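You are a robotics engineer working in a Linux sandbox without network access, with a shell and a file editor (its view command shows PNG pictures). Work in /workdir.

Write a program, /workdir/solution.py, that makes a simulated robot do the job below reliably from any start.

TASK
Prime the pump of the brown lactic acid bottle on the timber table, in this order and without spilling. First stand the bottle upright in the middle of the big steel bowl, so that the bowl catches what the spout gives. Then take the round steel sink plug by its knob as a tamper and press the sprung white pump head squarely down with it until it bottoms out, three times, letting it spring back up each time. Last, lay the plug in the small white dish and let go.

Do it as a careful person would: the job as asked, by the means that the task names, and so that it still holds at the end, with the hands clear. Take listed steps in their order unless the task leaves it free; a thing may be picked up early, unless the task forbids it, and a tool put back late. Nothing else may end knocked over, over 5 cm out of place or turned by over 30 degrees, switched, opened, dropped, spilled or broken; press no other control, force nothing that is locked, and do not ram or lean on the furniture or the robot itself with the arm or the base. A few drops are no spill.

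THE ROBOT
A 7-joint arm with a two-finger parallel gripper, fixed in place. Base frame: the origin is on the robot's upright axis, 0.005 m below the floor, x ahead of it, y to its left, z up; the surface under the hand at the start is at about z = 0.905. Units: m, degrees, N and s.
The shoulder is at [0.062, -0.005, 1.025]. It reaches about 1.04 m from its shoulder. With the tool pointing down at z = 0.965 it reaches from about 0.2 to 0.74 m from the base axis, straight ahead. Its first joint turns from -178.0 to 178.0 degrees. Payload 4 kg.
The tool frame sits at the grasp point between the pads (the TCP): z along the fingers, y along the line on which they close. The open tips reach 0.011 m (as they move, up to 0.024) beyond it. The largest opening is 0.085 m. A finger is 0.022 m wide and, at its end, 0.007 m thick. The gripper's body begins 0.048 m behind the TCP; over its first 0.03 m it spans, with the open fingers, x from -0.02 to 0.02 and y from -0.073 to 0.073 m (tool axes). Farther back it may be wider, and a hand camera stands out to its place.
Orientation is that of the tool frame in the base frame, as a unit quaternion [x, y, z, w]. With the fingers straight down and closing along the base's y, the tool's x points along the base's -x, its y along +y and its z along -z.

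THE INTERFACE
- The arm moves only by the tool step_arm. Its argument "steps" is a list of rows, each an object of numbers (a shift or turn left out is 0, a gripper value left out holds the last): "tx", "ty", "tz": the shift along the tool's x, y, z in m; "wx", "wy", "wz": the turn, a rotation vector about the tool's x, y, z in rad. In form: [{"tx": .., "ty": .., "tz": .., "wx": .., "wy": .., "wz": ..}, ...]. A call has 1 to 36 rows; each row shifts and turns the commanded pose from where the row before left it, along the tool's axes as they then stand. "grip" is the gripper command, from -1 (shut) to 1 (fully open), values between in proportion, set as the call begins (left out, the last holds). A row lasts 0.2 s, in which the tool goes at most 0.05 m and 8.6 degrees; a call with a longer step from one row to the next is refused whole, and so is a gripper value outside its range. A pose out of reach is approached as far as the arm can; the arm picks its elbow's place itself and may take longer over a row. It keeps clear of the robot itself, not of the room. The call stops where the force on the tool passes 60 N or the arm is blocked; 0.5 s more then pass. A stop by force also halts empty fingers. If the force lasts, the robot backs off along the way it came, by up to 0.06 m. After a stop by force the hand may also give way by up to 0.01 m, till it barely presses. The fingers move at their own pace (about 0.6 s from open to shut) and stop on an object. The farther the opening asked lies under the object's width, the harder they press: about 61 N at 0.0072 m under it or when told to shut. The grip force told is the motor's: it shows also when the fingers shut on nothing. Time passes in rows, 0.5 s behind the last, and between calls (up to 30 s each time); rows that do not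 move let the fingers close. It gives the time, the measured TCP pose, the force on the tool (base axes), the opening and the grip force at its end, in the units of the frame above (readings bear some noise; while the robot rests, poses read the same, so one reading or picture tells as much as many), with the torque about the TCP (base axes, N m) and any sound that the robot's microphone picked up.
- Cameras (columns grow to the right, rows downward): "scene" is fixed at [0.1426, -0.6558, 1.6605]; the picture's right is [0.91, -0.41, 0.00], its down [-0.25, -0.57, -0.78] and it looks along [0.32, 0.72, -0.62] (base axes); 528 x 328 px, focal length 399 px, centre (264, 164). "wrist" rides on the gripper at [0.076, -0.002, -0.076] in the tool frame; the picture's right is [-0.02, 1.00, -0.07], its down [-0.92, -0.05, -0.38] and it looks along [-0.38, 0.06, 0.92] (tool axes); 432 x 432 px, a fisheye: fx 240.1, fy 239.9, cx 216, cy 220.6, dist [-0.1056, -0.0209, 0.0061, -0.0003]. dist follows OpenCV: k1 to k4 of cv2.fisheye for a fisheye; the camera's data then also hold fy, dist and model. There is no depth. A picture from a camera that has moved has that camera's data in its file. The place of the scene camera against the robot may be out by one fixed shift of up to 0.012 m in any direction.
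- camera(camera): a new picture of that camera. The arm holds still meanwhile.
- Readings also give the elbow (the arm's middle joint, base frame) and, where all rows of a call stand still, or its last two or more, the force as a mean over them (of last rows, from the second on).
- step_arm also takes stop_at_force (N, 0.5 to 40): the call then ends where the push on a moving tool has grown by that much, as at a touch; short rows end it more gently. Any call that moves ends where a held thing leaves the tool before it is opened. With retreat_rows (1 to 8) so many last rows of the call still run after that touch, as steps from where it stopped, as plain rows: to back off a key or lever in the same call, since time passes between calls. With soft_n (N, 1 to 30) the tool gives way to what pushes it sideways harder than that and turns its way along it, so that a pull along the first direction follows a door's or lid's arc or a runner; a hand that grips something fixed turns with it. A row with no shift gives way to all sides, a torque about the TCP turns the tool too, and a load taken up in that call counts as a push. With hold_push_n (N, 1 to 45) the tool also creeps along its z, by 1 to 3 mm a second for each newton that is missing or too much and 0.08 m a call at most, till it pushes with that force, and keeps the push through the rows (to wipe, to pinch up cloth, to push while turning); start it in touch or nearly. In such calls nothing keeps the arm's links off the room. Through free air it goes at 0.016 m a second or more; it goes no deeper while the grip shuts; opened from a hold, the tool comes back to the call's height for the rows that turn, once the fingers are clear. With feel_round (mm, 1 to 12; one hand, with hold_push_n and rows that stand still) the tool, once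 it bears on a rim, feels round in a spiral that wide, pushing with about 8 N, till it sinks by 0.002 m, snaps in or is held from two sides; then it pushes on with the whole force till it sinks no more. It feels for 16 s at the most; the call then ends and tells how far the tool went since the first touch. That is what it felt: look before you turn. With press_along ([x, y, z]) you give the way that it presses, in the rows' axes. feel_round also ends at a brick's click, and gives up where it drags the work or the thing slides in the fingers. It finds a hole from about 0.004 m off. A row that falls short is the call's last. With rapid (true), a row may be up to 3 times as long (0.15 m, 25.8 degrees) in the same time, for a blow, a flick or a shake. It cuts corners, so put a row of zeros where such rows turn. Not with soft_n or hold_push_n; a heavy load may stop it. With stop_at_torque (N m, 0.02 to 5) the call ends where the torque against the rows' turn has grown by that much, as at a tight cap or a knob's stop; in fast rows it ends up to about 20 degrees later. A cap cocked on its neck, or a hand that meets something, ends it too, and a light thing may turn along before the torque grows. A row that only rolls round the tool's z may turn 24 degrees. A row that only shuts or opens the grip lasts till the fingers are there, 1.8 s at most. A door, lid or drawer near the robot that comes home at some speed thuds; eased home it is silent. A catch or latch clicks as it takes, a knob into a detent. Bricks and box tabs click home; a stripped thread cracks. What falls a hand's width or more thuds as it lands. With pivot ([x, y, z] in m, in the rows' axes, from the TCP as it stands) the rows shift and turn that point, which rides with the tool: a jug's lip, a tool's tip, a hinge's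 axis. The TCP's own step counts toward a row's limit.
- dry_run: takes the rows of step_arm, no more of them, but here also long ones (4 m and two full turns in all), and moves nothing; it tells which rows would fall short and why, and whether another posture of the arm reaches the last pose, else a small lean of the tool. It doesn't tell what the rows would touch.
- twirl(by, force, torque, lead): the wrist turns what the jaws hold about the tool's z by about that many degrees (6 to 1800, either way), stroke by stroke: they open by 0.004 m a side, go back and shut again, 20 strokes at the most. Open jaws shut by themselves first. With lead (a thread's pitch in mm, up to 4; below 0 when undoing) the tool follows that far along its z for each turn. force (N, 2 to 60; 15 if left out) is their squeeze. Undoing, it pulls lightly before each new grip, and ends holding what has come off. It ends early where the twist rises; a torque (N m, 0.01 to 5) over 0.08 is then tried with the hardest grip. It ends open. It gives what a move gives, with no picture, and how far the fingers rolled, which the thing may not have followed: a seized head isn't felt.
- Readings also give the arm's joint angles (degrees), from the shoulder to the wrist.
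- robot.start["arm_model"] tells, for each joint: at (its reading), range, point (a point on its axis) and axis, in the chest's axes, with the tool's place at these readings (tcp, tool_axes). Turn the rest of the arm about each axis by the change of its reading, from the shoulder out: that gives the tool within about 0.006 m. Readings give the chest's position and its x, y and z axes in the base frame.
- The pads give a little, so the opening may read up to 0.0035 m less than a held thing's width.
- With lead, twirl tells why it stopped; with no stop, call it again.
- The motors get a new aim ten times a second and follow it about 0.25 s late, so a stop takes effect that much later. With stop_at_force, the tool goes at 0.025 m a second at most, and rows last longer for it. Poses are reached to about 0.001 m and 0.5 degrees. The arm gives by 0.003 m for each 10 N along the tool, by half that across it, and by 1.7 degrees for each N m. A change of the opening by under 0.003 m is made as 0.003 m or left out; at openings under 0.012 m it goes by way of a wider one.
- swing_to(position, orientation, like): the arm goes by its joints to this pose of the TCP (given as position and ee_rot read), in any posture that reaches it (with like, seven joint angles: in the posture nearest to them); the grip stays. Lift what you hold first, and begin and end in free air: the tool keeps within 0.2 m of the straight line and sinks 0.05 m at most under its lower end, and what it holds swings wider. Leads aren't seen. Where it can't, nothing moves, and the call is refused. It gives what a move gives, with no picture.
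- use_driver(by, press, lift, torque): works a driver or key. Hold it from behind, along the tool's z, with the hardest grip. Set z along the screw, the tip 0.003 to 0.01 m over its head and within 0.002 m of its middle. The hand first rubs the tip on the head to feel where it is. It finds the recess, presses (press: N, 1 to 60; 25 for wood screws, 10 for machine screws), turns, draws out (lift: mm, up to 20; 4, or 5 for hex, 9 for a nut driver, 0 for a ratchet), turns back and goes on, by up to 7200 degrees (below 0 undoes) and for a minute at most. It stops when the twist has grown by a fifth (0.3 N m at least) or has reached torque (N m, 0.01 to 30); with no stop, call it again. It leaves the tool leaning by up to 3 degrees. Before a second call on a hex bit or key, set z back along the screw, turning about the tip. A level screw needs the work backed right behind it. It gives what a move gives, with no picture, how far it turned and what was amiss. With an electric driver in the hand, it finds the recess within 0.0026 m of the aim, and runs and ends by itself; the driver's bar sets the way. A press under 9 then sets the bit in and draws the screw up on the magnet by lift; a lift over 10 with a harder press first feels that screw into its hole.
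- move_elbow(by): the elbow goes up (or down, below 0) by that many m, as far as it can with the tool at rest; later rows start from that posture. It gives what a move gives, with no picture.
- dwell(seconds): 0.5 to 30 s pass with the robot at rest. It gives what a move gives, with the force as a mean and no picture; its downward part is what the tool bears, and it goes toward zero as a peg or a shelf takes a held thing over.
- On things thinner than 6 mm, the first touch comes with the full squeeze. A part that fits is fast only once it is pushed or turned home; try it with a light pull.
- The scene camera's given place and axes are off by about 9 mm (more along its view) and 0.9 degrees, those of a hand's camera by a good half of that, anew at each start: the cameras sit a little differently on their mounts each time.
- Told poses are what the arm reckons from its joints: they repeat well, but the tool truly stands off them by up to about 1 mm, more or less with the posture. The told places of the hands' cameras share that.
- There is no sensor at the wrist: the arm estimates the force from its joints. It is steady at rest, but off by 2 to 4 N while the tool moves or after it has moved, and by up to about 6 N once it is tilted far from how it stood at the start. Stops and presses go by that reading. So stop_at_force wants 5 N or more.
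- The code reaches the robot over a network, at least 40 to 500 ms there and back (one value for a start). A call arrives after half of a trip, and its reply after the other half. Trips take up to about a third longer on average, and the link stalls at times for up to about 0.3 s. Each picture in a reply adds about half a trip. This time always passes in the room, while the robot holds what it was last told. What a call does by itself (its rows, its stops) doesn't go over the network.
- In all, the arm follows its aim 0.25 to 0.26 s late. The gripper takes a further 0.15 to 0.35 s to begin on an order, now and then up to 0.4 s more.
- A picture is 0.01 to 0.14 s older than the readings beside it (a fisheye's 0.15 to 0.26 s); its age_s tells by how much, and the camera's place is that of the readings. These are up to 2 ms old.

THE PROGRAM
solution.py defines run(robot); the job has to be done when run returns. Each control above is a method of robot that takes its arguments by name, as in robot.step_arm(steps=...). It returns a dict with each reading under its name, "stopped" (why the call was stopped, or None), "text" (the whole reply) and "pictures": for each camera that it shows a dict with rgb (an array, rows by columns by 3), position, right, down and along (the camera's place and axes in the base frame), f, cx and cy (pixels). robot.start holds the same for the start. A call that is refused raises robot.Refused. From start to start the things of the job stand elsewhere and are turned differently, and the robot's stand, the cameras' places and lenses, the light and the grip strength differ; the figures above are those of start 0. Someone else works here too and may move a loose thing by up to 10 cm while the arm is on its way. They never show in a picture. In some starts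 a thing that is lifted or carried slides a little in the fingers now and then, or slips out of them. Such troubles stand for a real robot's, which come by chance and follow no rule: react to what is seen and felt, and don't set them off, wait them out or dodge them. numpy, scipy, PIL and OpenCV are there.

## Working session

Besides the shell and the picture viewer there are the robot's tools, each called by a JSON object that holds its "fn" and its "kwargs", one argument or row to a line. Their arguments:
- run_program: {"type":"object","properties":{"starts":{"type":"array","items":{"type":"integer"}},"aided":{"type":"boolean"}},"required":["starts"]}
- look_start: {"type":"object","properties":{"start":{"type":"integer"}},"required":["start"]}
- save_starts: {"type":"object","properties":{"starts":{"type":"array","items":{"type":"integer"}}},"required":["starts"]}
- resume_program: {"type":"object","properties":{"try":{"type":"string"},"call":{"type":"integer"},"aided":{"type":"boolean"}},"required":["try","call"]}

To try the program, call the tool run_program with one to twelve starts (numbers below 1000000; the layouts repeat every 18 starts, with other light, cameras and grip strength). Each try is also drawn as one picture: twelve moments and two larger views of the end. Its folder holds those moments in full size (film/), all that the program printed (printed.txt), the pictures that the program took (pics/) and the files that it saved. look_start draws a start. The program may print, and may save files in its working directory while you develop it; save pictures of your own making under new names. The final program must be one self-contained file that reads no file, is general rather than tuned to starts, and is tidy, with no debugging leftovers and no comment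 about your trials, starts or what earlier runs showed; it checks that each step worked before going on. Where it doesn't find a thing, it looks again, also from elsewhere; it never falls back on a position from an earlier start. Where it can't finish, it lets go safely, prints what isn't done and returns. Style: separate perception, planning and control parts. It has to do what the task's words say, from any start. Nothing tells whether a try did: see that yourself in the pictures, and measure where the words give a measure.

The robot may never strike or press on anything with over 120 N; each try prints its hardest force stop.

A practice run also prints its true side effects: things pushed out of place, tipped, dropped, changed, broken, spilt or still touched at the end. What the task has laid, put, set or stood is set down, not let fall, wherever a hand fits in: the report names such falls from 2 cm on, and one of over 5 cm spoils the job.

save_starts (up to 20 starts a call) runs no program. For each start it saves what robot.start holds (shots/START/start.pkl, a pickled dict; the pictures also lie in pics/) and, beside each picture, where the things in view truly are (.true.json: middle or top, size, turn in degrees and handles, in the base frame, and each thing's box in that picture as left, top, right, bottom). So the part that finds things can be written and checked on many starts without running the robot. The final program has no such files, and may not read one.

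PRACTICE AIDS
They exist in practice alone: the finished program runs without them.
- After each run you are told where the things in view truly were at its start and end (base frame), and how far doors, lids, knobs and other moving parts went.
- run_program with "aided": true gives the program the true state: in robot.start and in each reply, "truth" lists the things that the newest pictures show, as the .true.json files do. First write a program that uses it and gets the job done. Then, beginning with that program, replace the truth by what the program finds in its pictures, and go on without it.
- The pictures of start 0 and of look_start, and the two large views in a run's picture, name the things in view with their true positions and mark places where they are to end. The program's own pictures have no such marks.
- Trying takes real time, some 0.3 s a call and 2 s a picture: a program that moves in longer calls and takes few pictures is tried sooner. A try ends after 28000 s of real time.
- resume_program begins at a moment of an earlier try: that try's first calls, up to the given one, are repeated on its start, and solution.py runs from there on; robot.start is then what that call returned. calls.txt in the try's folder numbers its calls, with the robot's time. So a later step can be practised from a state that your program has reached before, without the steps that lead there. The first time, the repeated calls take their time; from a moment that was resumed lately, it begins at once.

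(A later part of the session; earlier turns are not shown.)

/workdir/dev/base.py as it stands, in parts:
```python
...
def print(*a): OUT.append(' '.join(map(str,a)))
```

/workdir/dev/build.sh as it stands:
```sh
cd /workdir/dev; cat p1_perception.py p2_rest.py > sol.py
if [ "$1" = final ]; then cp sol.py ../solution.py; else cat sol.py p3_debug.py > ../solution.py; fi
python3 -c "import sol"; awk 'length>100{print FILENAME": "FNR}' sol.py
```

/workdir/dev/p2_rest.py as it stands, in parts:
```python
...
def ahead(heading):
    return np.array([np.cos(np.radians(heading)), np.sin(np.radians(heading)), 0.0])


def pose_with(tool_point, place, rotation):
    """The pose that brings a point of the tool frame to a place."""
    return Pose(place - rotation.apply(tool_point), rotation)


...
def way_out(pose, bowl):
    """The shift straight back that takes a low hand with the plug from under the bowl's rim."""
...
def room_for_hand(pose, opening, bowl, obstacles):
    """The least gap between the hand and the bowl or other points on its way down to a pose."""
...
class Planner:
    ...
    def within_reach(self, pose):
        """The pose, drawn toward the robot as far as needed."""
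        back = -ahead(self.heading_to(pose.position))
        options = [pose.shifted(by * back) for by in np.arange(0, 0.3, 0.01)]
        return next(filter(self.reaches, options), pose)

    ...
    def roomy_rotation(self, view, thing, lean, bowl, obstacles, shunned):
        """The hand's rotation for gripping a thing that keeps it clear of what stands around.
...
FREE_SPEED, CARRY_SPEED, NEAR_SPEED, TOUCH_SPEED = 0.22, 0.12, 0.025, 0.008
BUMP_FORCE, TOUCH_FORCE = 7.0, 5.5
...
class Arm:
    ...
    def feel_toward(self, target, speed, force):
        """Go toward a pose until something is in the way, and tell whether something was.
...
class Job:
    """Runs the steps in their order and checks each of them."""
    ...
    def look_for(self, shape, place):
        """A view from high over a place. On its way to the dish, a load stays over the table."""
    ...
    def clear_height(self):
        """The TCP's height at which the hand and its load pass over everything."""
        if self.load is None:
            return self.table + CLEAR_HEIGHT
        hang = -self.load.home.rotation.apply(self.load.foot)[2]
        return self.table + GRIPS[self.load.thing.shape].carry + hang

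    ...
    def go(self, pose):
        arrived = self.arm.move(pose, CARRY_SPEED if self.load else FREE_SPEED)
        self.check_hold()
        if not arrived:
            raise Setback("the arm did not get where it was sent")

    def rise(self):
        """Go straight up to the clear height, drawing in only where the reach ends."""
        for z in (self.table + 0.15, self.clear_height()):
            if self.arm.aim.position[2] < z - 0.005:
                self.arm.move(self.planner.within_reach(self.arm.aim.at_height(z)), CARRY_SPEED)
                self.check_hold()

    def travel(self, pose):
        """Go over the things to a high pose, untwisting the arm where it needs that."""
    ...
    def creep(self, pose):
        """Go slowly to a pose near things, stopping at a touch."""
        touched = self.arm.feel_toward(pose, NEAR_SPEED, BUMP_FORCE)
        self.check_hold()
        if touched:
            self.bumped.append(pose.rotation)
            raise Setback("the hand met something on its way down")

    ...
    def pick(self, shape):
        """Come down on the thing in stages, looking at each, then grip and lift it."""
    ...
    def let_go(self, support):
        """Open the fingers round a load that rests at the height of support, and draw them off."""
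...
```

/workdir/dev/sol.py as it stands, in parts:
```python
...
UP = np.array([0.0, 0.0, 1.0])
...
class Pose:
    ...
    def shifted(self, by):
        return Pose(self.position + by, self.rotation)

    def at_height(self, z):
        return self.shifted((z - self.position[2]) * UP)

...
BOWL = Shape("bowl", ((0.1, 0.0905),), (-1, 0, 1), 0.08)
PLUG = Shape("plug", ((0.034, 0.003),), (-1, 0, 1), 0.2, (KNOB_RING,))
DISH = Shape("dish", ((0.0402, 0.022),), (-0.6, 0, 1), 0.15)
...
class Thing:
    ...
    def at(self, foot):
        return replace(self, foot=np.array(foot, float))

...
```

```bash
cd /workdir && cp solution.py dev/solution_D.py && cp dev/p2_rest.py dev/p2_D.py && cat > dev/p4_harness.py <<'EOF'


# ---- development harness: park the plug near the bowl first
_prime = Job.prime_pump
def _prime_near(self):
    if not getattr(self, 'parked', False):
        self.pick(PLUG)
        self.parked = True
        bowl = self.things[BOWL]; plug = self.load.thing
        rng = np.random.default_rng(int(abs(plug.foot[0]) * 1e6))
        d = plug.foot - bowl.foot; a = np.degrees(np.arctan2(d[1], d[0])) + rng.uniform(-20, 20)
        dist = rng.uniform(0.118, 0.135)
        target = plug.at(bowl.foot + dist * ahead(a))
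        view = self.look_for(DISH, target.foot)
        rot = self.planner.roomy_rotation(view, target, self.load.lean, bowl, self.spout, [])
        pose = pose_with(self.load.foot, target.foot, rot)
        out = way_out(pose, bowl)
        print('HARNESS dist', round(dist, 3), 'dir', round(a), 'out', out.round(3), 'room', round(room_for_hand(pose, 0.045, bowl, self.spout), 4))
        self.travel(self.planner.within_reach(pose.shifted(out).at_height(self.clear_height())))
        self.go(pose.shifted(out + 0.09 * UP))
        self.creep(pose.shifted(out + 0.025 * UP))
        self.creep(pose.shifted(0.003 * UP))
        self.arm.feel_toward(pose.shifted(-0.02 * UP), TOUCH_SPEED, TOUCH_FORCE)
        self.let_go(self.table)
        self.rise()
        self.things[PLUG] = plug
    _prime(self)
Job.prime_pump = _prime_near
EOF
cat dev/sol.py dev/p4_harness.py dev/p3_debug.py > solution.py && python3 -c "import solution"
```

```text
(no output)
```

{"fn": "run_program", "kwargs": {
  "starts": [67,39,41,42,44,46,51],
  "aided": true
}}

```text
start 67: the program ran to its end; ended at 246 s after 149 calls; force stops 0; side effects: none; picture: runs/030_start67/film.png
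truly, at the start (base frame, m): lactic acid bottle middle [0.408, -0.24, 0.958], turned -93.0 degrees; kitchen bowl top [0.414, -0.035, 0.903], turned 13.0 degrees; plug middle [0.336, 0.173, 0.912], turned 130.0 degrees; acid pump middle [0.393, -0.239, 1.044], slid to -0.0 (shut 0.0, open 0.013); weighing dish middle [0.425, 0.347, 0.911], turned 163.0 degrees; mixing bowl middle [0.414, -0.035, 0.944], turned 13.0 degrees; rinse beaker middle [0.602, 0.431, 0.947], turned -169.0 degrees; pH meter middle [0.653, 0.304, 0.911], turned 153.0 degrees
truly, at the end (base frame, m): lactic acid bottle middle [0.418, -0.036, 0.962], turned -96.0 degrees; plug middle [0.425, 0.348, 0.932], turned 96.0 degrees; acid pump middle [0.403, -0.034, 1.048], slid to -0.0 (shut 0.0, open 0.013); weighing dish middle [0.425, 0.348, 0.911], turned 163.0 degrees; acid pump collar middle [0.418, -0.036, 0.969], turned -96.0 degrees; mixing bowl middle [0.417, -0.035, 0.944], turned 10.0 degrees
truly, parts that move: acid pump slides from 0 (shut) to 13 (open) mm: -0 at the start, -0 to 13 on the way, -0 at the end; calibration key slides from 0 (shut) to 2 (open) mm: -0 at the start, -0 to -0 on the way, -0 at the end; pH meter switch slides from 0 (shut) to 8 (open) mm: 0 at the start, 0 to 0 on the way, 0 at the end; kitchen scale tare button slides from 0 (shut) to 2 (open) mm: -0 at the start, -0 to -0 on the way, -0 at the end
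HARNESS dist 0.119 dir 106 out [-0.013  0.027  0.   ] room 0.0146
Trying again: the hand met something on its way down.
Done: the bottle is in the bowl, its pump is primed and the plug is in the dish.

start 39: the program ran to its end; ended at 313 s after 182 calls; force stops 0; side effects: none; picture: runs/030_start39/film.png
truly, at the start (base frame, m): lactic acid bottle middle [0.521, -0.202, 0.95], turned -91.0 degrees; kitchen bowl top [0.398, 0.098, 0.894], turned -93.0 degrees; plug middle [0.437, 0.277, 0.904], turned 16.0 degrees; acid pump middle [0.506, -0.202, 1.035], slid to -0.0 (shut 0.0, open 0.013); weighing dish middle [0.428, 0.382, 0.902], turned 14.0 degrees; mixing bowl middle [0.398, 0.098, 0.936], turned -93.0 degrees; acid pump collar middle [0.521, -0.202, 0.956], turned -91.0 degrees
truly, at the end (base frame, m): lactic acid bottle middle [0.4, 0.099, 0.954], turned -70.0 degrees; plug middle [0.428, 0.382, 0.924], turned 0.0 degrees; acid pump middle [0.386, 0.094, 1.039], slid to -0.0 (shut 0.0, open 0.013); weighing dish middle [0.428, 0.382, 0.902], turned 14.0 degrees; acid pump collar middle [0.4, 0.099, 0.96], turned -70.0 degrees; mixing bowl middle [0.398, 0.098, 0.936], turned -93.0 degrees
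truly, parts that move: acid pump slides from 0 (shut) to 13 (open) mm: -0 at the start, -0 to 13 on the way, -0 at the end; calibration key slides from 0 (shut) to 2 (open) mm: -0 at the start, -0 to -0 on the way, -0 at the end; pH meter switch slides from 0 (shut) to 8 (open) mm: 0 at the start, 0 to 0 on the way, 0 at the end
HARNESS dist 0.128 dir 68 out [ 0.    0.02 -0.  ] room 0.015
Done: the bottle is in the bowl, its pump is primed and the plug is in the dish.

start 41: the program ran to its end; ended at 319 s after 205 calls; force stops 0; side effects: none; picture: runs/030_start41/film.png
truly, at the start (base frame, m): lactic acid bottle middle [0.472, -0.096, 0.966], turned -87.0 degrees; kitchen bowl top [0.437, 0.062, 0.911], turned -73.0 degrees; plug middle [0.5, 0.283, 0.92], turned -65.0 degrees; acid pump middle [0.457, -0.096, 1.052], slid to -0.0 (shut 0.0, open 0.013); weighing dish middle [0.406, 0.602, 0.919], turned -176.0 degrees; mixing bowl middle [0.437, 0.062, 0.952], turned -73.0 degrees; acid pump collar middle [0.472, -0.096, 0.973], turned -87.0 degrees
truly, at the end (base frame, m): lactic acid bottle middle [0.438, 0.062, 0.97], turned -77.0 degrees; plug middle [0.408, 0.603, 0.941], turned -42.0 degrees; acid pump middle [0.423, 0.059, 1.056], slid to -0.0 (shut 0.0, open 0.013); weighing dish middle [0.408, 0.603, 0.919], turned -176.0 degrees; acid pump collar middle [0.438, 0.062, 0.977], turned -77.0 degrees; mixing bowl middle [0.437, 0.062, 0.952], turned -73.0 degrees
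truly, parts that move: acid pump slides from 0 (shut) to 13 (open) mm: -0 at the start, -0 to 13 on the way, -0 at the end; calibration key slides from 0 (shut) to 2 (open) mm: -0 at the start, -0 to -0 on the way, -0 at the end; pH meter switch slides from 0 (shut) to 8 (open) mm: 0 at the start, 0 to 0 on the way, 0 at the end; kitchen scale tare button slides from 0 (shut) to 2 (open) mm: -0 at the start, -0 to -0 on the way, -0 at the end
Trying again: the plug does not show where it was.
Trying again: the plug has slipped from the grip.
Trying again: the plug has slipped from the grip.
Done: the bottle is in the bowl, its pump is primed and the plug is in the dish.

start 42: the program ran to its end; ended at 297 s after 199 calls; force stops 0; side effects: none; picture: runs/030_start42/film.png
truly, at the start (base frame, m): lactic acid bottle middle [0.482, -0.164, 0.953], turned -83.0 degrees; kitchen bowl top [0.379, 0.08, 0.897], turned 90.0 degrees; plug middle [0.545, 0.214, 0.907], turned -144.0 degrees; acid pump middle [0.467, -0.166, 1.038], slid to -0.0 (shut 0.0, open 0.013); weighing dish middle [0.423, 0.435, 0.905], turned -84.0 degrees; mixing bowl middle [0.379, 0.08, 0.939], turned 90.0 degrees; acid pump collar middle [0.482, -0.164, 0.959], turned -83.0 degrees
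truly, at the end (base frame, m): lactic acid bottle middle [0.378, 0.08, 0.957], turned -62.0 degrees; plug middle [0.424, 0.435, 0.927], turned -130.0 degrees; acid pump middle [0.365, 0.073, 1.042], slid to -0.0 (shut 0.0, open 0.013); weighing dish middle [0.424, 0.435, 0.905], turned -84.0 degrees; acid pump collar middle [0.378, 0.08, 0.963], turned -62.0 degrees; mixing bowl middle [0.378, 0.08, 0.939], turned 90.0 degrees
truly, parts that move: acid pump slides from 0 (shut) to 13 (open) mm: -0 at the start, -0 to 13 on the way, -0 at the end; calibration key slides from 0 (shut) to 2 (open) mm: -0 at the start, -0 to -0 on the way, -0 at the end; pH meter switch slides from 0 (shut) to 8 (open) mm: 0 at the start, 0 to 0 on the way, 0 at the end; kitchen scale tare button slides from 0 (shut) to 2 (open) mm: -0 at the start, -0 to -0 on the way, -0 at the end
HARNESS dist 0.129 dir 25 out [ 0.014  0.015 -0.   ] room 0.0163
Trying again: the plug has slipped from the grip.
Done: the bottle is in the bowl, its pump is primed and the plug is in the dish.

start 44: the program ran to its end; ended at 275 s after 180 calls; force stops 0; side effects: none; picture: runs/030_start44/film.png
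truly, at the start (base frame, m): lactic acid bottle middle [0.429, -0.216, 0.958], turned -98.0 degrees; kitchen bowl top [0.641, -0.073, 0.902], turned -16.0 degrees; plug middle [0.584, 0.149, 0.912], turned 2.0 degrees; acid pump middle [0.415, -0.214, 1.043], slid to -0.0 (shut 0.0, open 0.013); weighing dish middle [0.471, 0.527, 0.91], turned 55.0 degrees; acid pump collar middle [0.429, -0.216, 0.964], turned -98.0 degrees
truly, at the end (base frame, m): lactic acid bottle middle [0.641, -0.074, 0.962], turned -98.0 degrees; plug middle [0.472, 0.528, 0.932], turned 6.0 degrees; acid pump middle [0.626, -0.072, 1.047], slid to -0.0 (shut 0.0, open 0.013); weighing dish middle [0.472, 0.528, 0.91], turned 55.0 degrees; acid pump collar middle [0.641, -0.074, 0.968], turned -98.0 degrees; mixing bowl middle [0.641, -0.073, 0.944], turned -16.0 degrees; beer goblet middle [0.706, -0.304, 0.973], turned -145.0 degrees; coaster middle [0.706, -0.304, 0.899], turned -152.0 degrees; calibration key middle [0.692, 0.24, 0.924], slid to -0.0 (shut 0.0, open 0.002); pH meter middle [0.675, 0.237, 0.91], turned -171.0 degrees; beer goblet middle [0.61, -0.438, 0.973], turned -174.0 degrees
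truly, parts that move: acid pump slides from 0 (shut) to 13 (open) mm: -0 at the start, -0 to 13 on the way, -0 at the end; calibration key slides from 0 (shut) to 2 (open) mm: -0 at the start, -0 to -0 on the way, -0 at the end; pH meter switch slides from 0 (shut) to 8 (open) mm: 0 at the start, 0 to 0 on the way, 0 at the end; kitchen scale tare button slides from 0 (shut) to 2 (open) mm: -0 at the start, -0 to -0 on the way, -0 at the end
HARNESS dist 0.129 dir 113 out [-0.014  0.014  0.   ] room 0.0156
Done: the bottle is in the bowl, its pump is primed and the plug is in the dish.

start 46: the program ran to its end; ended at 283 s after 177 calls; force stops 0; side effects: none; picture: runs/030_start46/film.png
truly, at the start (base frame, m): lactic acid bottle middle [0.459, -0.24, 0.953], turned -95.0 degrees; kitchen bowl top [0.415, -0.049, 0.898], turned 177.0 degrees; plug middle [0.395, 0.139, 0.907], turned 166.0 degrees; acid pump middle [0.445, -0.239, 1.039], slid to -0.0 (shut 0.0, open 0.013); weighing dish middle [0.464, 0.444, 0.905], turned -92.0 degrees; mixing bowl middle [0.415, -0.049, 0.939], turned 177.0 degrees; acid pump collar middle [0.459, -0.24, 0.96], turned -95.0 degrees
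truly, at the end (base frame, m): lactic acid bottle middle [0.417, -0.048, 0.957], turned -85.0 degrees; plug middle [0.465, 0.444, 0.927], turned -168.0 degrees; acid pump middle [0.402, -0.049, 1.043], slid to -0.0 (shut 0.0, open 0.013); weighing dish middle [0.465, 0.445, 0.905], turned -93.0 degrees; acid pump collar middle [0.417, -0.048, 0.964], turned -85.0 degrees; mixing bowl middle [0.415, -0.049, 0.939], turned 176.0 degrees
truly, parts that move: acid pump slides from 0 (shut) to 13 (open) mm: -0 at the start, -0 to 13 on the way, -0 at the end; calibration key slides from 0 (shut) to 2 (open) mm: -0 at the start, -0 to -0 on the way, -0 at the end; pH meter switch slides from 0 (shut) to 8 (open) mm: 0 at the start, 0 to 0 on the way, 0 at the end; kitchen scale tare button slides from 0 (shut) to 2 (open) mm: -0 at the start, -0 to -0 on the way, -0 at the end
HARNESS dist 0.13 dir 111 out [-0.014  0.015  0.   ] room 0.0167
Done: the bottle is in the bowl, its pump is primed and the plug is in the dish.

start 51: the program ran to its end; ended at 320 s after 192 calls; force stops 0; side effects: none; picture: runs/030_start51/film.png
truly, at the start (base frame, m): lactic acid bottle middle [0.496, -0.178, 0.952], turned -86.0 degrees; kitchen bowl top [0.597, 0.033, 0.896], turned 103.0 degrees; plug middle [0.631, 0.229, 0.906], turned 170.0 degrees; acid pump middle [0.481, -0.179, 1.037], slid to -0.0 (shut 0.0, open 0.013); weighing dish middle [0.38, 0.421, 0.904], turned 128.0 degrees; acid pump collar middle [0.496, -0.178, 0.958], turned -86.0 degrees; mixing bowl middle [0.597, 0.033, 0.938], turned 103.0 degrees
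truly, at the end (base frame, m): lactic acid bottle middle [0.598, 0.031, 0.956], turned -75.0 degrees; plug middle [0.381, 0.422, 0.924], turned -52.0 degrees; acid pump middle [0.584, 0.027, 1.041], slid to -0.0 (shut 0.0, open 0.013); weighing dish middle [0.381, 0.422, 0.904], turned 128.0 degrees; acid pump collar middle [0.598, 0.031, 0.962], turned -75.0 degrees; mixing bowl middle [0.598, 0.033, 0.938], turned 103.0 degrees; calibration key middle [0.626, 0.341, 0.918], slid to -0.0 (shut 0.0, open 0.002); pH meter middle [0.609, 0.343, 0.904], turned 173.0 degrees
truly, parts that move: acid pump slides from 0 (shut) to 13 (open) mm: -0 at the start, -0 to 13 on the way, -0 at the end; calibration key slides from 0 (shut) to 2 (open) mm: -0 at the start, -0 to -0 on the way, -0 at the end; pH meter switch slides from 0 (shut) to 8 (open) mm: 0 at the start, 0 to 0 on the way, 0 at the end
Trying again: the plug does not show where it was.
HARNESS dist 0.13 dir 90 out [-0.009  0.018  0.   ] room 0.0121
Done: the bottle is in the bowl, its pump is primed and the plug is in the dish.
```

```bash
cd /workdir && python3 dev/slides.py '030'; grep -n "prime" runs/030_start41/out.txt | sed -e 's/bottle\[[^]]*\] bowl\[[^]]*\]//' -e 's/dish\[[^]]*\]//' -e 's/_prime_near/PN/' -e 's/ q\[[^]]*\]//' -e 's/ J\[[^]]*\]//' | cut -c1-200 | head -90
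```

```text
39 g 22 bowl 0.5 [20.7, 20.3, 19.9] [] dish 5.2 []  
41 g 26 bowl -0.5 [20.8, 0.0, 20.4, 0.0, 20.0, 19.6, 20.0] [] dish 1.7 []  THUD
42 g 34 bowl 0.4 [20.4, 19.9, 19.6, 19.9, 19.6, 0.0, 19.6, 19.9] [] dish 8.5 []  THUD
44 g 64 bowl -0.5 [20.8, 20.4, 19.9] [] dish 10.7 []  
46 g 72 bowl 0.1 [20.8] [] dish 0.6 []  
51 g 54 bowl 1.3 [20.9, 20.3] [] dish -2.6 []  
67 g 52 bowl 1.2 [20.5, 20.0] [] dish 11.2 []  
65:step_ PN/pick/locate/look_for/travel/go t106.9 [0.4622, 0.2597, 1.1868] F[0.59, -1.16, -0.13] o0.0704 g0.1  
66:PIC 23 PN/pick/locate/look_for/look  plug[0.4997, 0.2825, 0.907] 
67:step_ PN/pick t109.1 [0.4621, 0.2596, 1.1869] F[0.28, -1.23, -0.42] o0.0456 g0.1  
69:step_ PN/pick/travel/go t111.7 [0.4987, 0.2786, 1.1271] F[0.86, 0.28, -0.94] o0.0456 g0.2  
70:step_ PN/pick/go t114.0 [0.4983, 0.2779, 1.0314] F[1.09, -1.38, 0.18] o0.0456 g0.1  
71:PIC 24 PN/pick/recheck/look  plug[0.5, 0.2822, 0.907] 
72:step_ PN/pick/creep t116.9 [0.4986, 0.2785, 0.9915] F[-0.98, -0.17, -0.42] o0.0456 g0.1  
73:PIC 25 PN/pick/recheck/look  plug[0.4998, 0.282, 0.907] 
74:step_ PN/pick/creep t119.5 [0.498, 0.2773, 0.9664] F[0.98, 0.22, 0.77] o0.0456 g0.1  
75:PIC 26 PN/pick/recheck/look  plug[0.4995, 0.2818, 0.907] 
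76:step_ PN/pick/free_hand/rise t122.2 [0.4979, 0.2775, 1.0567] F[1.68, -1.36, -0.19] o0.0456 g0.2  
77:step_ PN/pick/free_hand/rise t124.5 [0.4985, 0.2785, 1.1267] F[0.25, -2.47, 0.32] o0.0456 g0.0  
79:step_ PN/pick/locate/look_for/travel/go t127.2 [0.4614, 0.2598, 1.187] F[1.01, -0.43, -0.49] o0.0456 g0.0  
80:PIC 27 PN/pick/locate/look_for/look  plug[0.4995, 0.2818, 0.907] 
82:step_ PN/pick/locate/guesses/look_for/travel/go t129.5 [0.4612, 0.2588, 1.187] F[1.84, 1.14, -2.51] o0.0456 g0.0  
83:PIC 28 PN/pick/locate/guesses/look_for/look  plug[0.4995, 0.2818, 0.907] 
85:step_ PN/pick/locate/look_for/travel/go t132.1 [0.4558, 0.3202, 1.1866] F[1.9, -0.24, 0.28] o0.0456 g0.1  
86:PIC 29 PN/pick/locate/look_for/look  plug[0.4995, 0.2818, 0.907] 
87:step_ PN/pick t133.8 [0.4558, 0.3202, 1.1867] F[1.77, -0.13, 0.35] o0.0456 g0.1  
89:step_ PN/pick/travel/go t136.3 [0.4892, 0.3427, 1.1266] F[0.9, -1.36, 0.12] o0.0456 g0.0  
90:step_ PN/pick/go t138.6 [0.4896, 0.3424, 1.0317] F[1.42, -1.69, -0.29] o0.0456 g0.1  
91:PIC 30 PN/pick/recheck/look  plug[0.4914, 0.3467, 0.907] 
92:step_ PN/pick/creep t141.8 [0.4897, 0.3427, 0.9911] F[1.57, -1.13, 0.7] o0.0456 g0.2  
93:PIC 31 PN/pick/recheck/look  plug[0.4911, 0.3464, 0.907] 
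94:step_ PN/pick/creep t144.1 [0.4891, 0.3419, 0.9665] F[1.74, -0.66, 1.57] o0.0456 g0.0  
95:PIC 32 PN/pick/recheck/look  plug[0.491, 0.3461, 0.907] 
96:step_ PN/pick/creep t146.7 [0.4888, 0.3424, 0.9415] F[0.81, -1.88, 0.73] o0.0456 g0.0  
97:PIC 33 PN/pick/recheck/look  plug[0.4909, 0.3461, 0.907] 
98:step_ PN/pick t149.0 [0.4888, 0.3424, 0.9418] F[0.6, -1.58, 0.65] o0.0208 g26.4  
99:step_ PN/pick/go t151.1 [0.4889, 0.3423, 0.9721] F[0.91, -1.28, -0.52] o0.0208 g25.7  
100:PIC 34 PN/pick/look  plug[0.4909, 0.3458, 0.907]  load[-8.2, 0.0, 34.1] slide -0.0
101:step_ PN/look_for/travel/rise t153.9 [0.4887, 0.3421, 1.057] F[0.65, -2.35, -1.32] o0.0208 g25.6  
102:step_ PN/look_for/travel/rise t156.3 [0.4885, 0.3424, 1.1365] F[1.01, -1.7, -1.24] o0.0208 g25.7  
104:step_ PN/look_for/travel/go t158.2 [0.474, 0.2486, 1.1369] F[-0.3, -1.2, 0.6] o0.0 g19.8 stopped in row 6: the held thing left the tool; th heard:thud
105:step_ PN/prime_pump/pick/free_hand/let_go t160.3 [0.4741, 0.2484, 1.1368] F[0.61, -0.13, 0.39] o0.0444 g0.1  
106:step_ PN/prime_pump/pick/free_hand/let_go t162.6 [0.4741, 0.2487, 1.197] F[1.83, -0.61, -0.37] o0.0444 g0.0  
108:step_ PN/prime_pump/pick/locate/look_for/travel/go t164.8 [0.4382, 0.2302, 1.187] F[1.39, 0.53, -1.42] o0.0444 g0.0  
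109:PIC 35 PN/prime_pump/pick/locate/look_for/look  plug[0.4772, 0.2514, 0.907] 
110:step_ PN/prime_pump/pick t166.6 [0.4383, 0.2302, 1.187] F[1.76, 0.49, -1.5] o0.0444 g0.1  
112:step_ PN/prime_pump/pick/travel/go t169.2 [0.4762, 0.2834, 1.1272] F[-0.28, 0.15, 0.12] o0.0444 g0.0  
113:step_ PN/prime_pump/pick/go t171.6 [0.4754, 0.2833, 1.0316] F[0.44, -0.25, 0.15] o0.0444 g0.0  
114:PIC 36 PN/prime_pump/pick/recheck/look  plug[0.4802, 0.2837, 0.907] 
115:step_ PN/prime_pump/pick/creep t174.7 [0.4764, 0.2821, 0.9912] F[0.52, -0.54, -0.71] o0.0444 g0.1  
116:PIC 37 PN/prime_pump/pick/recheck/look  plug[0.4798, 0.2831, 0.907] 
117:step_ PN/prime_pump/pick/creep t177.1 [0.4759, 0.2828, 0.9668] F[1.13, -1.07, 1.85] o0.0444 g0.0  
118:PIC 38 PN/prime_pump/pick/recheck/look  plug[0.4795, 0.283, 0.907] 
119:step_ PN/prime_pump/pick/creep t179.6 [0.4753, 0.2824, 0.9417] F[1.77, -0.81, -0.62] o0.0444 g0.1  
120:PIC 39 PN/prime_pump/pick/recheck/look  plug[0.4792, 0.2831, 0.907] 
121:step_ PN/prime_pump/pick t181.8 [0.4753, 0.2824, 0.942] F[1.24, -0.4, -0.37] o0.0204 g25.7  
122:step_ PN/prime_pump/pick/go t183.9 [0.4753, 0.2827, 0.9719] F[1.0, -0.28, -1.63] o0.0204 g25.9  
123:PIC 40 PN/prime_pump/pick/look  plug[0.4793, 0.283, 0.907]  load[-8.2, -0.0, 34.3] slide 0.0
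124:step_ PN/prime_pump/inspect_bottle/locate/look_for/travel/rise t185.5 [0.4742, 0.2826, 1.0192] F[0.5, 0.3, -1.8] o0.0 g20.3 stopped in row 4: the held thing left the tool; th 
125:step_ PN/prime_pump/pick/free_hand/let_go t187.6 [0.4744, 0.2827, 1.0189] F[1.53, -0.54, -0.64] o0.0456 g0.0  
126:step_ PN/prime_pump/pick/free_hand/let_go t189.9 [0.4746, 0.2823, 1.0793] F[-0.03, -1.64, -0.61] o0.0456 g0.1  
127:step_ PN/prime_pump/pick/free_hand/rise t192.0 [0.4739, 0.2819, 1.1266] F[0.38, 0.23, -0.38] o0.0456 g0.0  
129:step_ PN/prime_pump/pick/locate/look_for/travel/go t194.6 [0.4414, 0.2597, 1.187] F[0.91, -2.53, -1.32] o0.0456 g0.1  
130:PIC 41 PN/prime_pump/pick/locate/look_for/look  plug[0.4785, 0.2828, 0.907] 
131:step_ PN/prime_pump/pick t196.4 [0.4415, 0.2597, 1.187] F[0.24, -3.0, -1.64] o0.0456 g0.1  
133:step_ PN/prime_pump/pick/travel/go t199.2 [0.4751, 0.2869, 1.1265] F[2.2, 0.22, 0.15] o0.0456 g0.0  
134:step_ PN/prime_pump/pick/go t201.5 [0.475, 0.2871, 1.0315] F[0.38, -1.79, -1.37] o0.0456 g0.1  
135:PIC 42 PN/prime_pump/pick/recheck/look  plug[0.4794, 0.2877, 0.907] 
136:step_ PN/prime_pump/pick/creep t204.7 [0.4755, 0.2877, 0.9916] F[1.04, -0.64, 0.11] o0.0456 g0.0  
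137:PIC 43 PN/prime_pump/pick/recheck/look  plug[0.479, 0.2876, 0.907] 
138:step_ PN/prime_pump/pick/creep t207.2 [0.4755, 0.2868, 0.9663] F[1.03, 0.41, -1.17] o0.0456 g0.0  
139:PIC 44 PN/prime_pump/pick/recheck/look  plug[0.4789, 0.2873, 0.907] 
140:step_ PN/prime_pump/pick/creep t209.6 [0.4747, 0.287, 0.9412] F[1.31, 0.09, -0.06] o0.0456 g0.2  
141:PIC 45 PN/prime_pump/pick/recheck/look  plug[0.4788, 0.2875, 0.907] 
142:step_ PN/prime_pump/pick t211.8 [0.4747, 0.287, 0.9412] F[0.59, -0.6, -0.1] o0.02 g26.0  
143:step_ PN/prime_pump/pick/go t213.8 [0.4747, 0.2872, 0.9718] F[1.8, -0.17, -1.73] o0.02 g26.0  
144:PIC 46 PN/prime_pump/pick/look  plug[0.4785, 0.2873, 0.907]  load[-8.2, 0.0, 33.5] slide -0.0
145:step_ PN/prime_pump/inspect_bottle/locate/look_for/travel/rise t216.6 [0.4751, 0.2872, 1.0572] F[0.62, -1.72, -2.42] o0.02 g25.2  
146:step_ PN/prime_pump/inspect_bottle/locate/look_for/travel/rise t219.1 [0.4749, 0.2866, 1.1359] F[0.84, -0.88, -2.25] o0.02 g26.3  
148:step_ PN/prime_pump/inspect_bottle/locate/look_for/travel/go t223.3 [0.349, 0.0462, 1.1367] F[1.77, -1.06, -1.77] o0.02 g25.8  
149:PIC 47 PN/prime_pump/inspect_bottle/locate/look_for/look  plug[0.4785, 0.2873, 0.907]  load[-7.8, 0.4, 33.5] slide -0.1
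150:step_ PN/prime_pump/stroke/go t226.2 [0.4329, 0.0619, 1.1319] F[2.02, -0.54, -1.31] o0.02 g25.5  
151:step_ PN/prime_pump/stroke/go t228.0 [0.4324, 0.062, 1.1137] F[-0.19, -0.66, -1.44] o0.02 g26.2  
152:step_ PN/prime_pump/stroke t229.3 [0.4322, 0.0615, 1.1092] F[-0.13, -0.03, 0.52] o0.02 g25.7  
153:step_ PN/prime_pump/stroke t230.6 [0.4325, 0.0617, 1.107] F[-2.16, -0.57, 6.66] o0.02 g25.9  
154:step_ PN/prime_pump/stroke t231.9 [0.4327, 0.0614, 1.1049] F[-0.15, -0.5, 11.43] o0.02 g25.7  
155:step_ PN/prime_pump/stroke t233.2 [0.4331, 0.0618, 1.103] F[-2.3, -1.6, 15.58] o0.02 g25.6  
156:step_ PN/prime_pump/stroke t234.4 [0.4335, 0.0618, 1.1] F[0.14, -1.04, 18.41] o0.02 g25.5  
157:step_ PN/prime_pump/stroke t235.7 [0.4337, 0.0616, 1.0968] F[0.57, 0.0, 23.01] o0.02 g26.1  
158:step_ PN/prime_pump/stroke t237.0 [0.4339, 0.0618, 1.0931] F[0.5, -0.14, 23.18] o0.02 g26.3  
159:step_ PN/prime_pump/stroke t238.3 [0.4337, 0.0619, 1.0885] F[2.26, -1.14, 23.76] o0.0196 g26.0  
160:step_ PN/prime_pump/stroke t239.5 [0.4337, 0.0616, 1.087] F[0.96, 1.05, 28.93] o0.0196 g25.9  
161:step_ PN/prime_pump/stroke t240.8 [0.4338, 0.0619, 1.0861] F[1.09, -0.43, 35.77] o0.0196 g25.6  
162:step_ PN/prime_pump/stroke t242.1 [0.4339, 0.0619, 1.086] F[-0.73, -0.1, 44.03] o0.0196 g26.5  
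163:step_ PN/prime_pump/stroke t245.4 [0.4326, 0.0621, 1.1131] F[-0.36, -1.34, -1.05] o0.0196 g26.3  
164:step_ PN/prime_pump/inspect_bottle/locate/look_for/travel/rise t247.2 [0.4328, 0.0621, 1.1341] F[2.39, -0.49, -1.5] o0.0196 g26.1  
166:step_ PN/prime_pump/inspect_bottle/locate/look_for/travel/go t249.9 [0.3481, 0.0463, 1.1342] F[1.03, -2.0, -1.12] o0.0196 g25.8  
```

```bash
cd /workdir && grep -n "prime" runs/030_start67/out.txt | sed -e 's/bottle\[[^]]*\] bowl\[[^]]*\]//' -e 's/dish\[[^]]*\]//' -e 's/_prime_near/PN/'  | cut -c1-230 | sed -n 14,32p
```

```text
79:step_ PN/pick/go t129.3 [0.3336, 0.1702, 0.9627] q[0.881, 0.441, 0.154, -0.078] F[-0.63, 0.51, -0.84] o0.0205 g51.8 J[-3, -2, -24, 130, -20, 37, 47]  
80:PIC 28 PN/pick/look  plug[0.3358, 0.1735, 0.8981]  load[-7.4, -0.0, 33.9] slide 0.0
81:step_ PN/look_for/travel/rise t132.1 [0.3337, 0.1705, 1.0483] q[0.881, 0.441, 0.154, -0.079] F[-1.18, 0.21, -0.58] o0.0205 g51.5 J[-4, -10, -21, 118, -18, 57, 44]  
82:step_ PN/look_for/travel/rise t134.6 [0.3338, 0.1707, 1.1269] q[0.881, 0.441, 0.154, -0.079] F[-0.41, -0.3, -1.26] o0.02 g52.2 J[-7, -12, -21, 105, -18, 72, 42]  
84:step_ PN/look_for/travel/go t138.2 [0.41, -0.0159, 1.1265] q[0.985, -0.014, 0.174, 0.005] F[-0.79, 0.4, 0.26] o0.02 g51.0 J[-23, -10, -16, 103, -5, 66, 6]  
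85:PIC 29 PN/look_for/look  plug[0.3358, 0.1735, 0.8981]  load[-7.0, -0.2, 32.9] slide -1.1
87:step_ PN/travel/go t141.9 [0.3678, 0.1118, 1.1268] q[0.83, -0.53, 0.148, 0.094] F[0.57, 0.11, -0.58] o0.02 g51.4 J[-78, -15, -96, 90, 5, 85, -83]  
88:step_ PN/go t144.6 [0.3681, 0.1113, 1.0211] q[0.83, -0.53, 0.148, 0.094] F[1.83, 1.3, 0.94] o0.02 g52.2 J[-85, -19, -103, 106, 2, 67, -85]  
89:step_ PN/creep t148.2 [0.3683, 0.1109, 0.9567] q[0.831, -0.529, 0.145, 0.092] F[0.52, 0.11, 0.58] o0.02 g51.6 J[-92, -24, -109, 114, -4, 55, -82]  
90:step_ PN/creep t150.8 [0.3807, 0.0855, 0.9368] q[0.831, -0.529, 0.144, 0.092] F[-0.47, 2.65, 6.58] o0.02 g51.7 J[-99, -25, -111, 117, -5, 50, -77] stopped in row 10: the force on the tool changed b 
91:step_ PN/creep t152.2 [0.3806, 0.0857, 0.9368] q[0.831, -0.529, 0.144, 0.092] F[1.0, 0.3, 1.7] o0.02 g51.6 J[-99, -25, -111, 117, -5, 50, -77] stopped in row 3: the force on the tool changed by 
92:step_ PN/prime_pump/inspect_bottle/locate/look_for/travel/rise t154.9 [0.3807, 0.0852, 1.0482] q[0.831, -0.529, 0.144, 0.092] F[1.59, 1.08, 0.26] o0.02 g51.5 J[-87, -16, -102, 103, 4, 70, -82]  
93:step_ PN/prime_pump/inspect_bottle/locate/look_for/travel/rise t157.3 [0.3806, 0.0855, 1.1266] q[0.831, -0.529, 0.144, 0.092] F[0.69, 1.41, 0.08] o0.02 g51.9 J[-82, -12, -98, 91, 8, 84, -82]  
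95:step_ PN/prime_pump/inspect_bottle/locate/look_for/travel/go t160.9 [0.3266, -0.0275, 1.1256] q[0.984, -0.04, 0.175, 0.006] F[0.03, 1.21, 1.06] o0.02 g51.6 J[-78, 46, -144, 110, 46, 100, -67]  
96:PIC 30 PN/prime_pump/inspect_bottle/locate/look_for/look  plug[0.3358, 0.1735, 0.8981]  load[-7.0, -0.2, 32.9] slide -1.1
97:step_ PN/prime_pump/stroke/go t163.6 [0.4126, -0.0356, 1.122] q[0.984, -0.04, 0.175, 0.006] F[-0.39, 0.21, 0.23] o0.02 g51.2 J[-68, 47, -129, 103, 54, 97, -60]  
98:step_ PN/prime_pump/stroke/go t165.5 [0.4132, -0.0351, 1.1041] q[0.984, -0.043, 0.172, 0.008] F[-0.04, 0.26, 0.86] o0.02 g52.0 J[-68, 47, -127, 106, 55, 95, -61]  
99:step_ PN/prime_pump/stroke t166.8 [0.4131, -0.0353, 1.0999] q[0.984, -0.043, 0.172, 0.008] F[0.21, 0.34, 1.04] o0.02 g52.8 J[-68, 47, -127, 106, 55, 95, -62]  
100:step_ PN/prime_pump/stroke t168.0 [0.4122, -0.0344, 1.0954] q[0.984, -0.04, 0.174, 0.007] F[0.12, 0.83, 2.56] o0.02 g51.9 J[-69, 48, -127, 107, 55, 94, -62]  
```

```bash
cd /workdir && sh dev/build.sh; grep -n -B7 "left the tool" runs/030_start42/out.txt | grep -v PIC | sed -e 's/ q\[[^]]*\]//' -e 's/ J\[[^]]*\]//' | cut -c1-200
```

```text
152-step_ _prime_near/prime_pump/stroke t233.8 [0.3747, 0.0785, 1.0985] F[-0.53, -1.11, -0.6] o0.0196 g34.0  
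153-step_ _prime_near/prime_pump/inspect_bottle/locate/look_for/travel/rise t235.5 [0.3743, 0.079, 1.1201] F[0.24, -0.76, -1.4] o0.0196 g33.6  
154-dry every row is in reach
155-step_ _prime_near/prime_pump/inspect_bottle/locate/look_for/travel/go t237.9 [0.292, 0.0596, 1.1195] F[0.01, -0.92, -1.16] o0.0196 g33.7  
158-dry every row is in reach
159:step_ lay_plug/set_down_in/locate/look_for/travel/go t242.0 [0.4118, 0.337, 1.1209] F[-0.3, 0.2, -0.3] o0.0 g27.4 stopped in row 17: the held thing left the tool; t heard:thud
```

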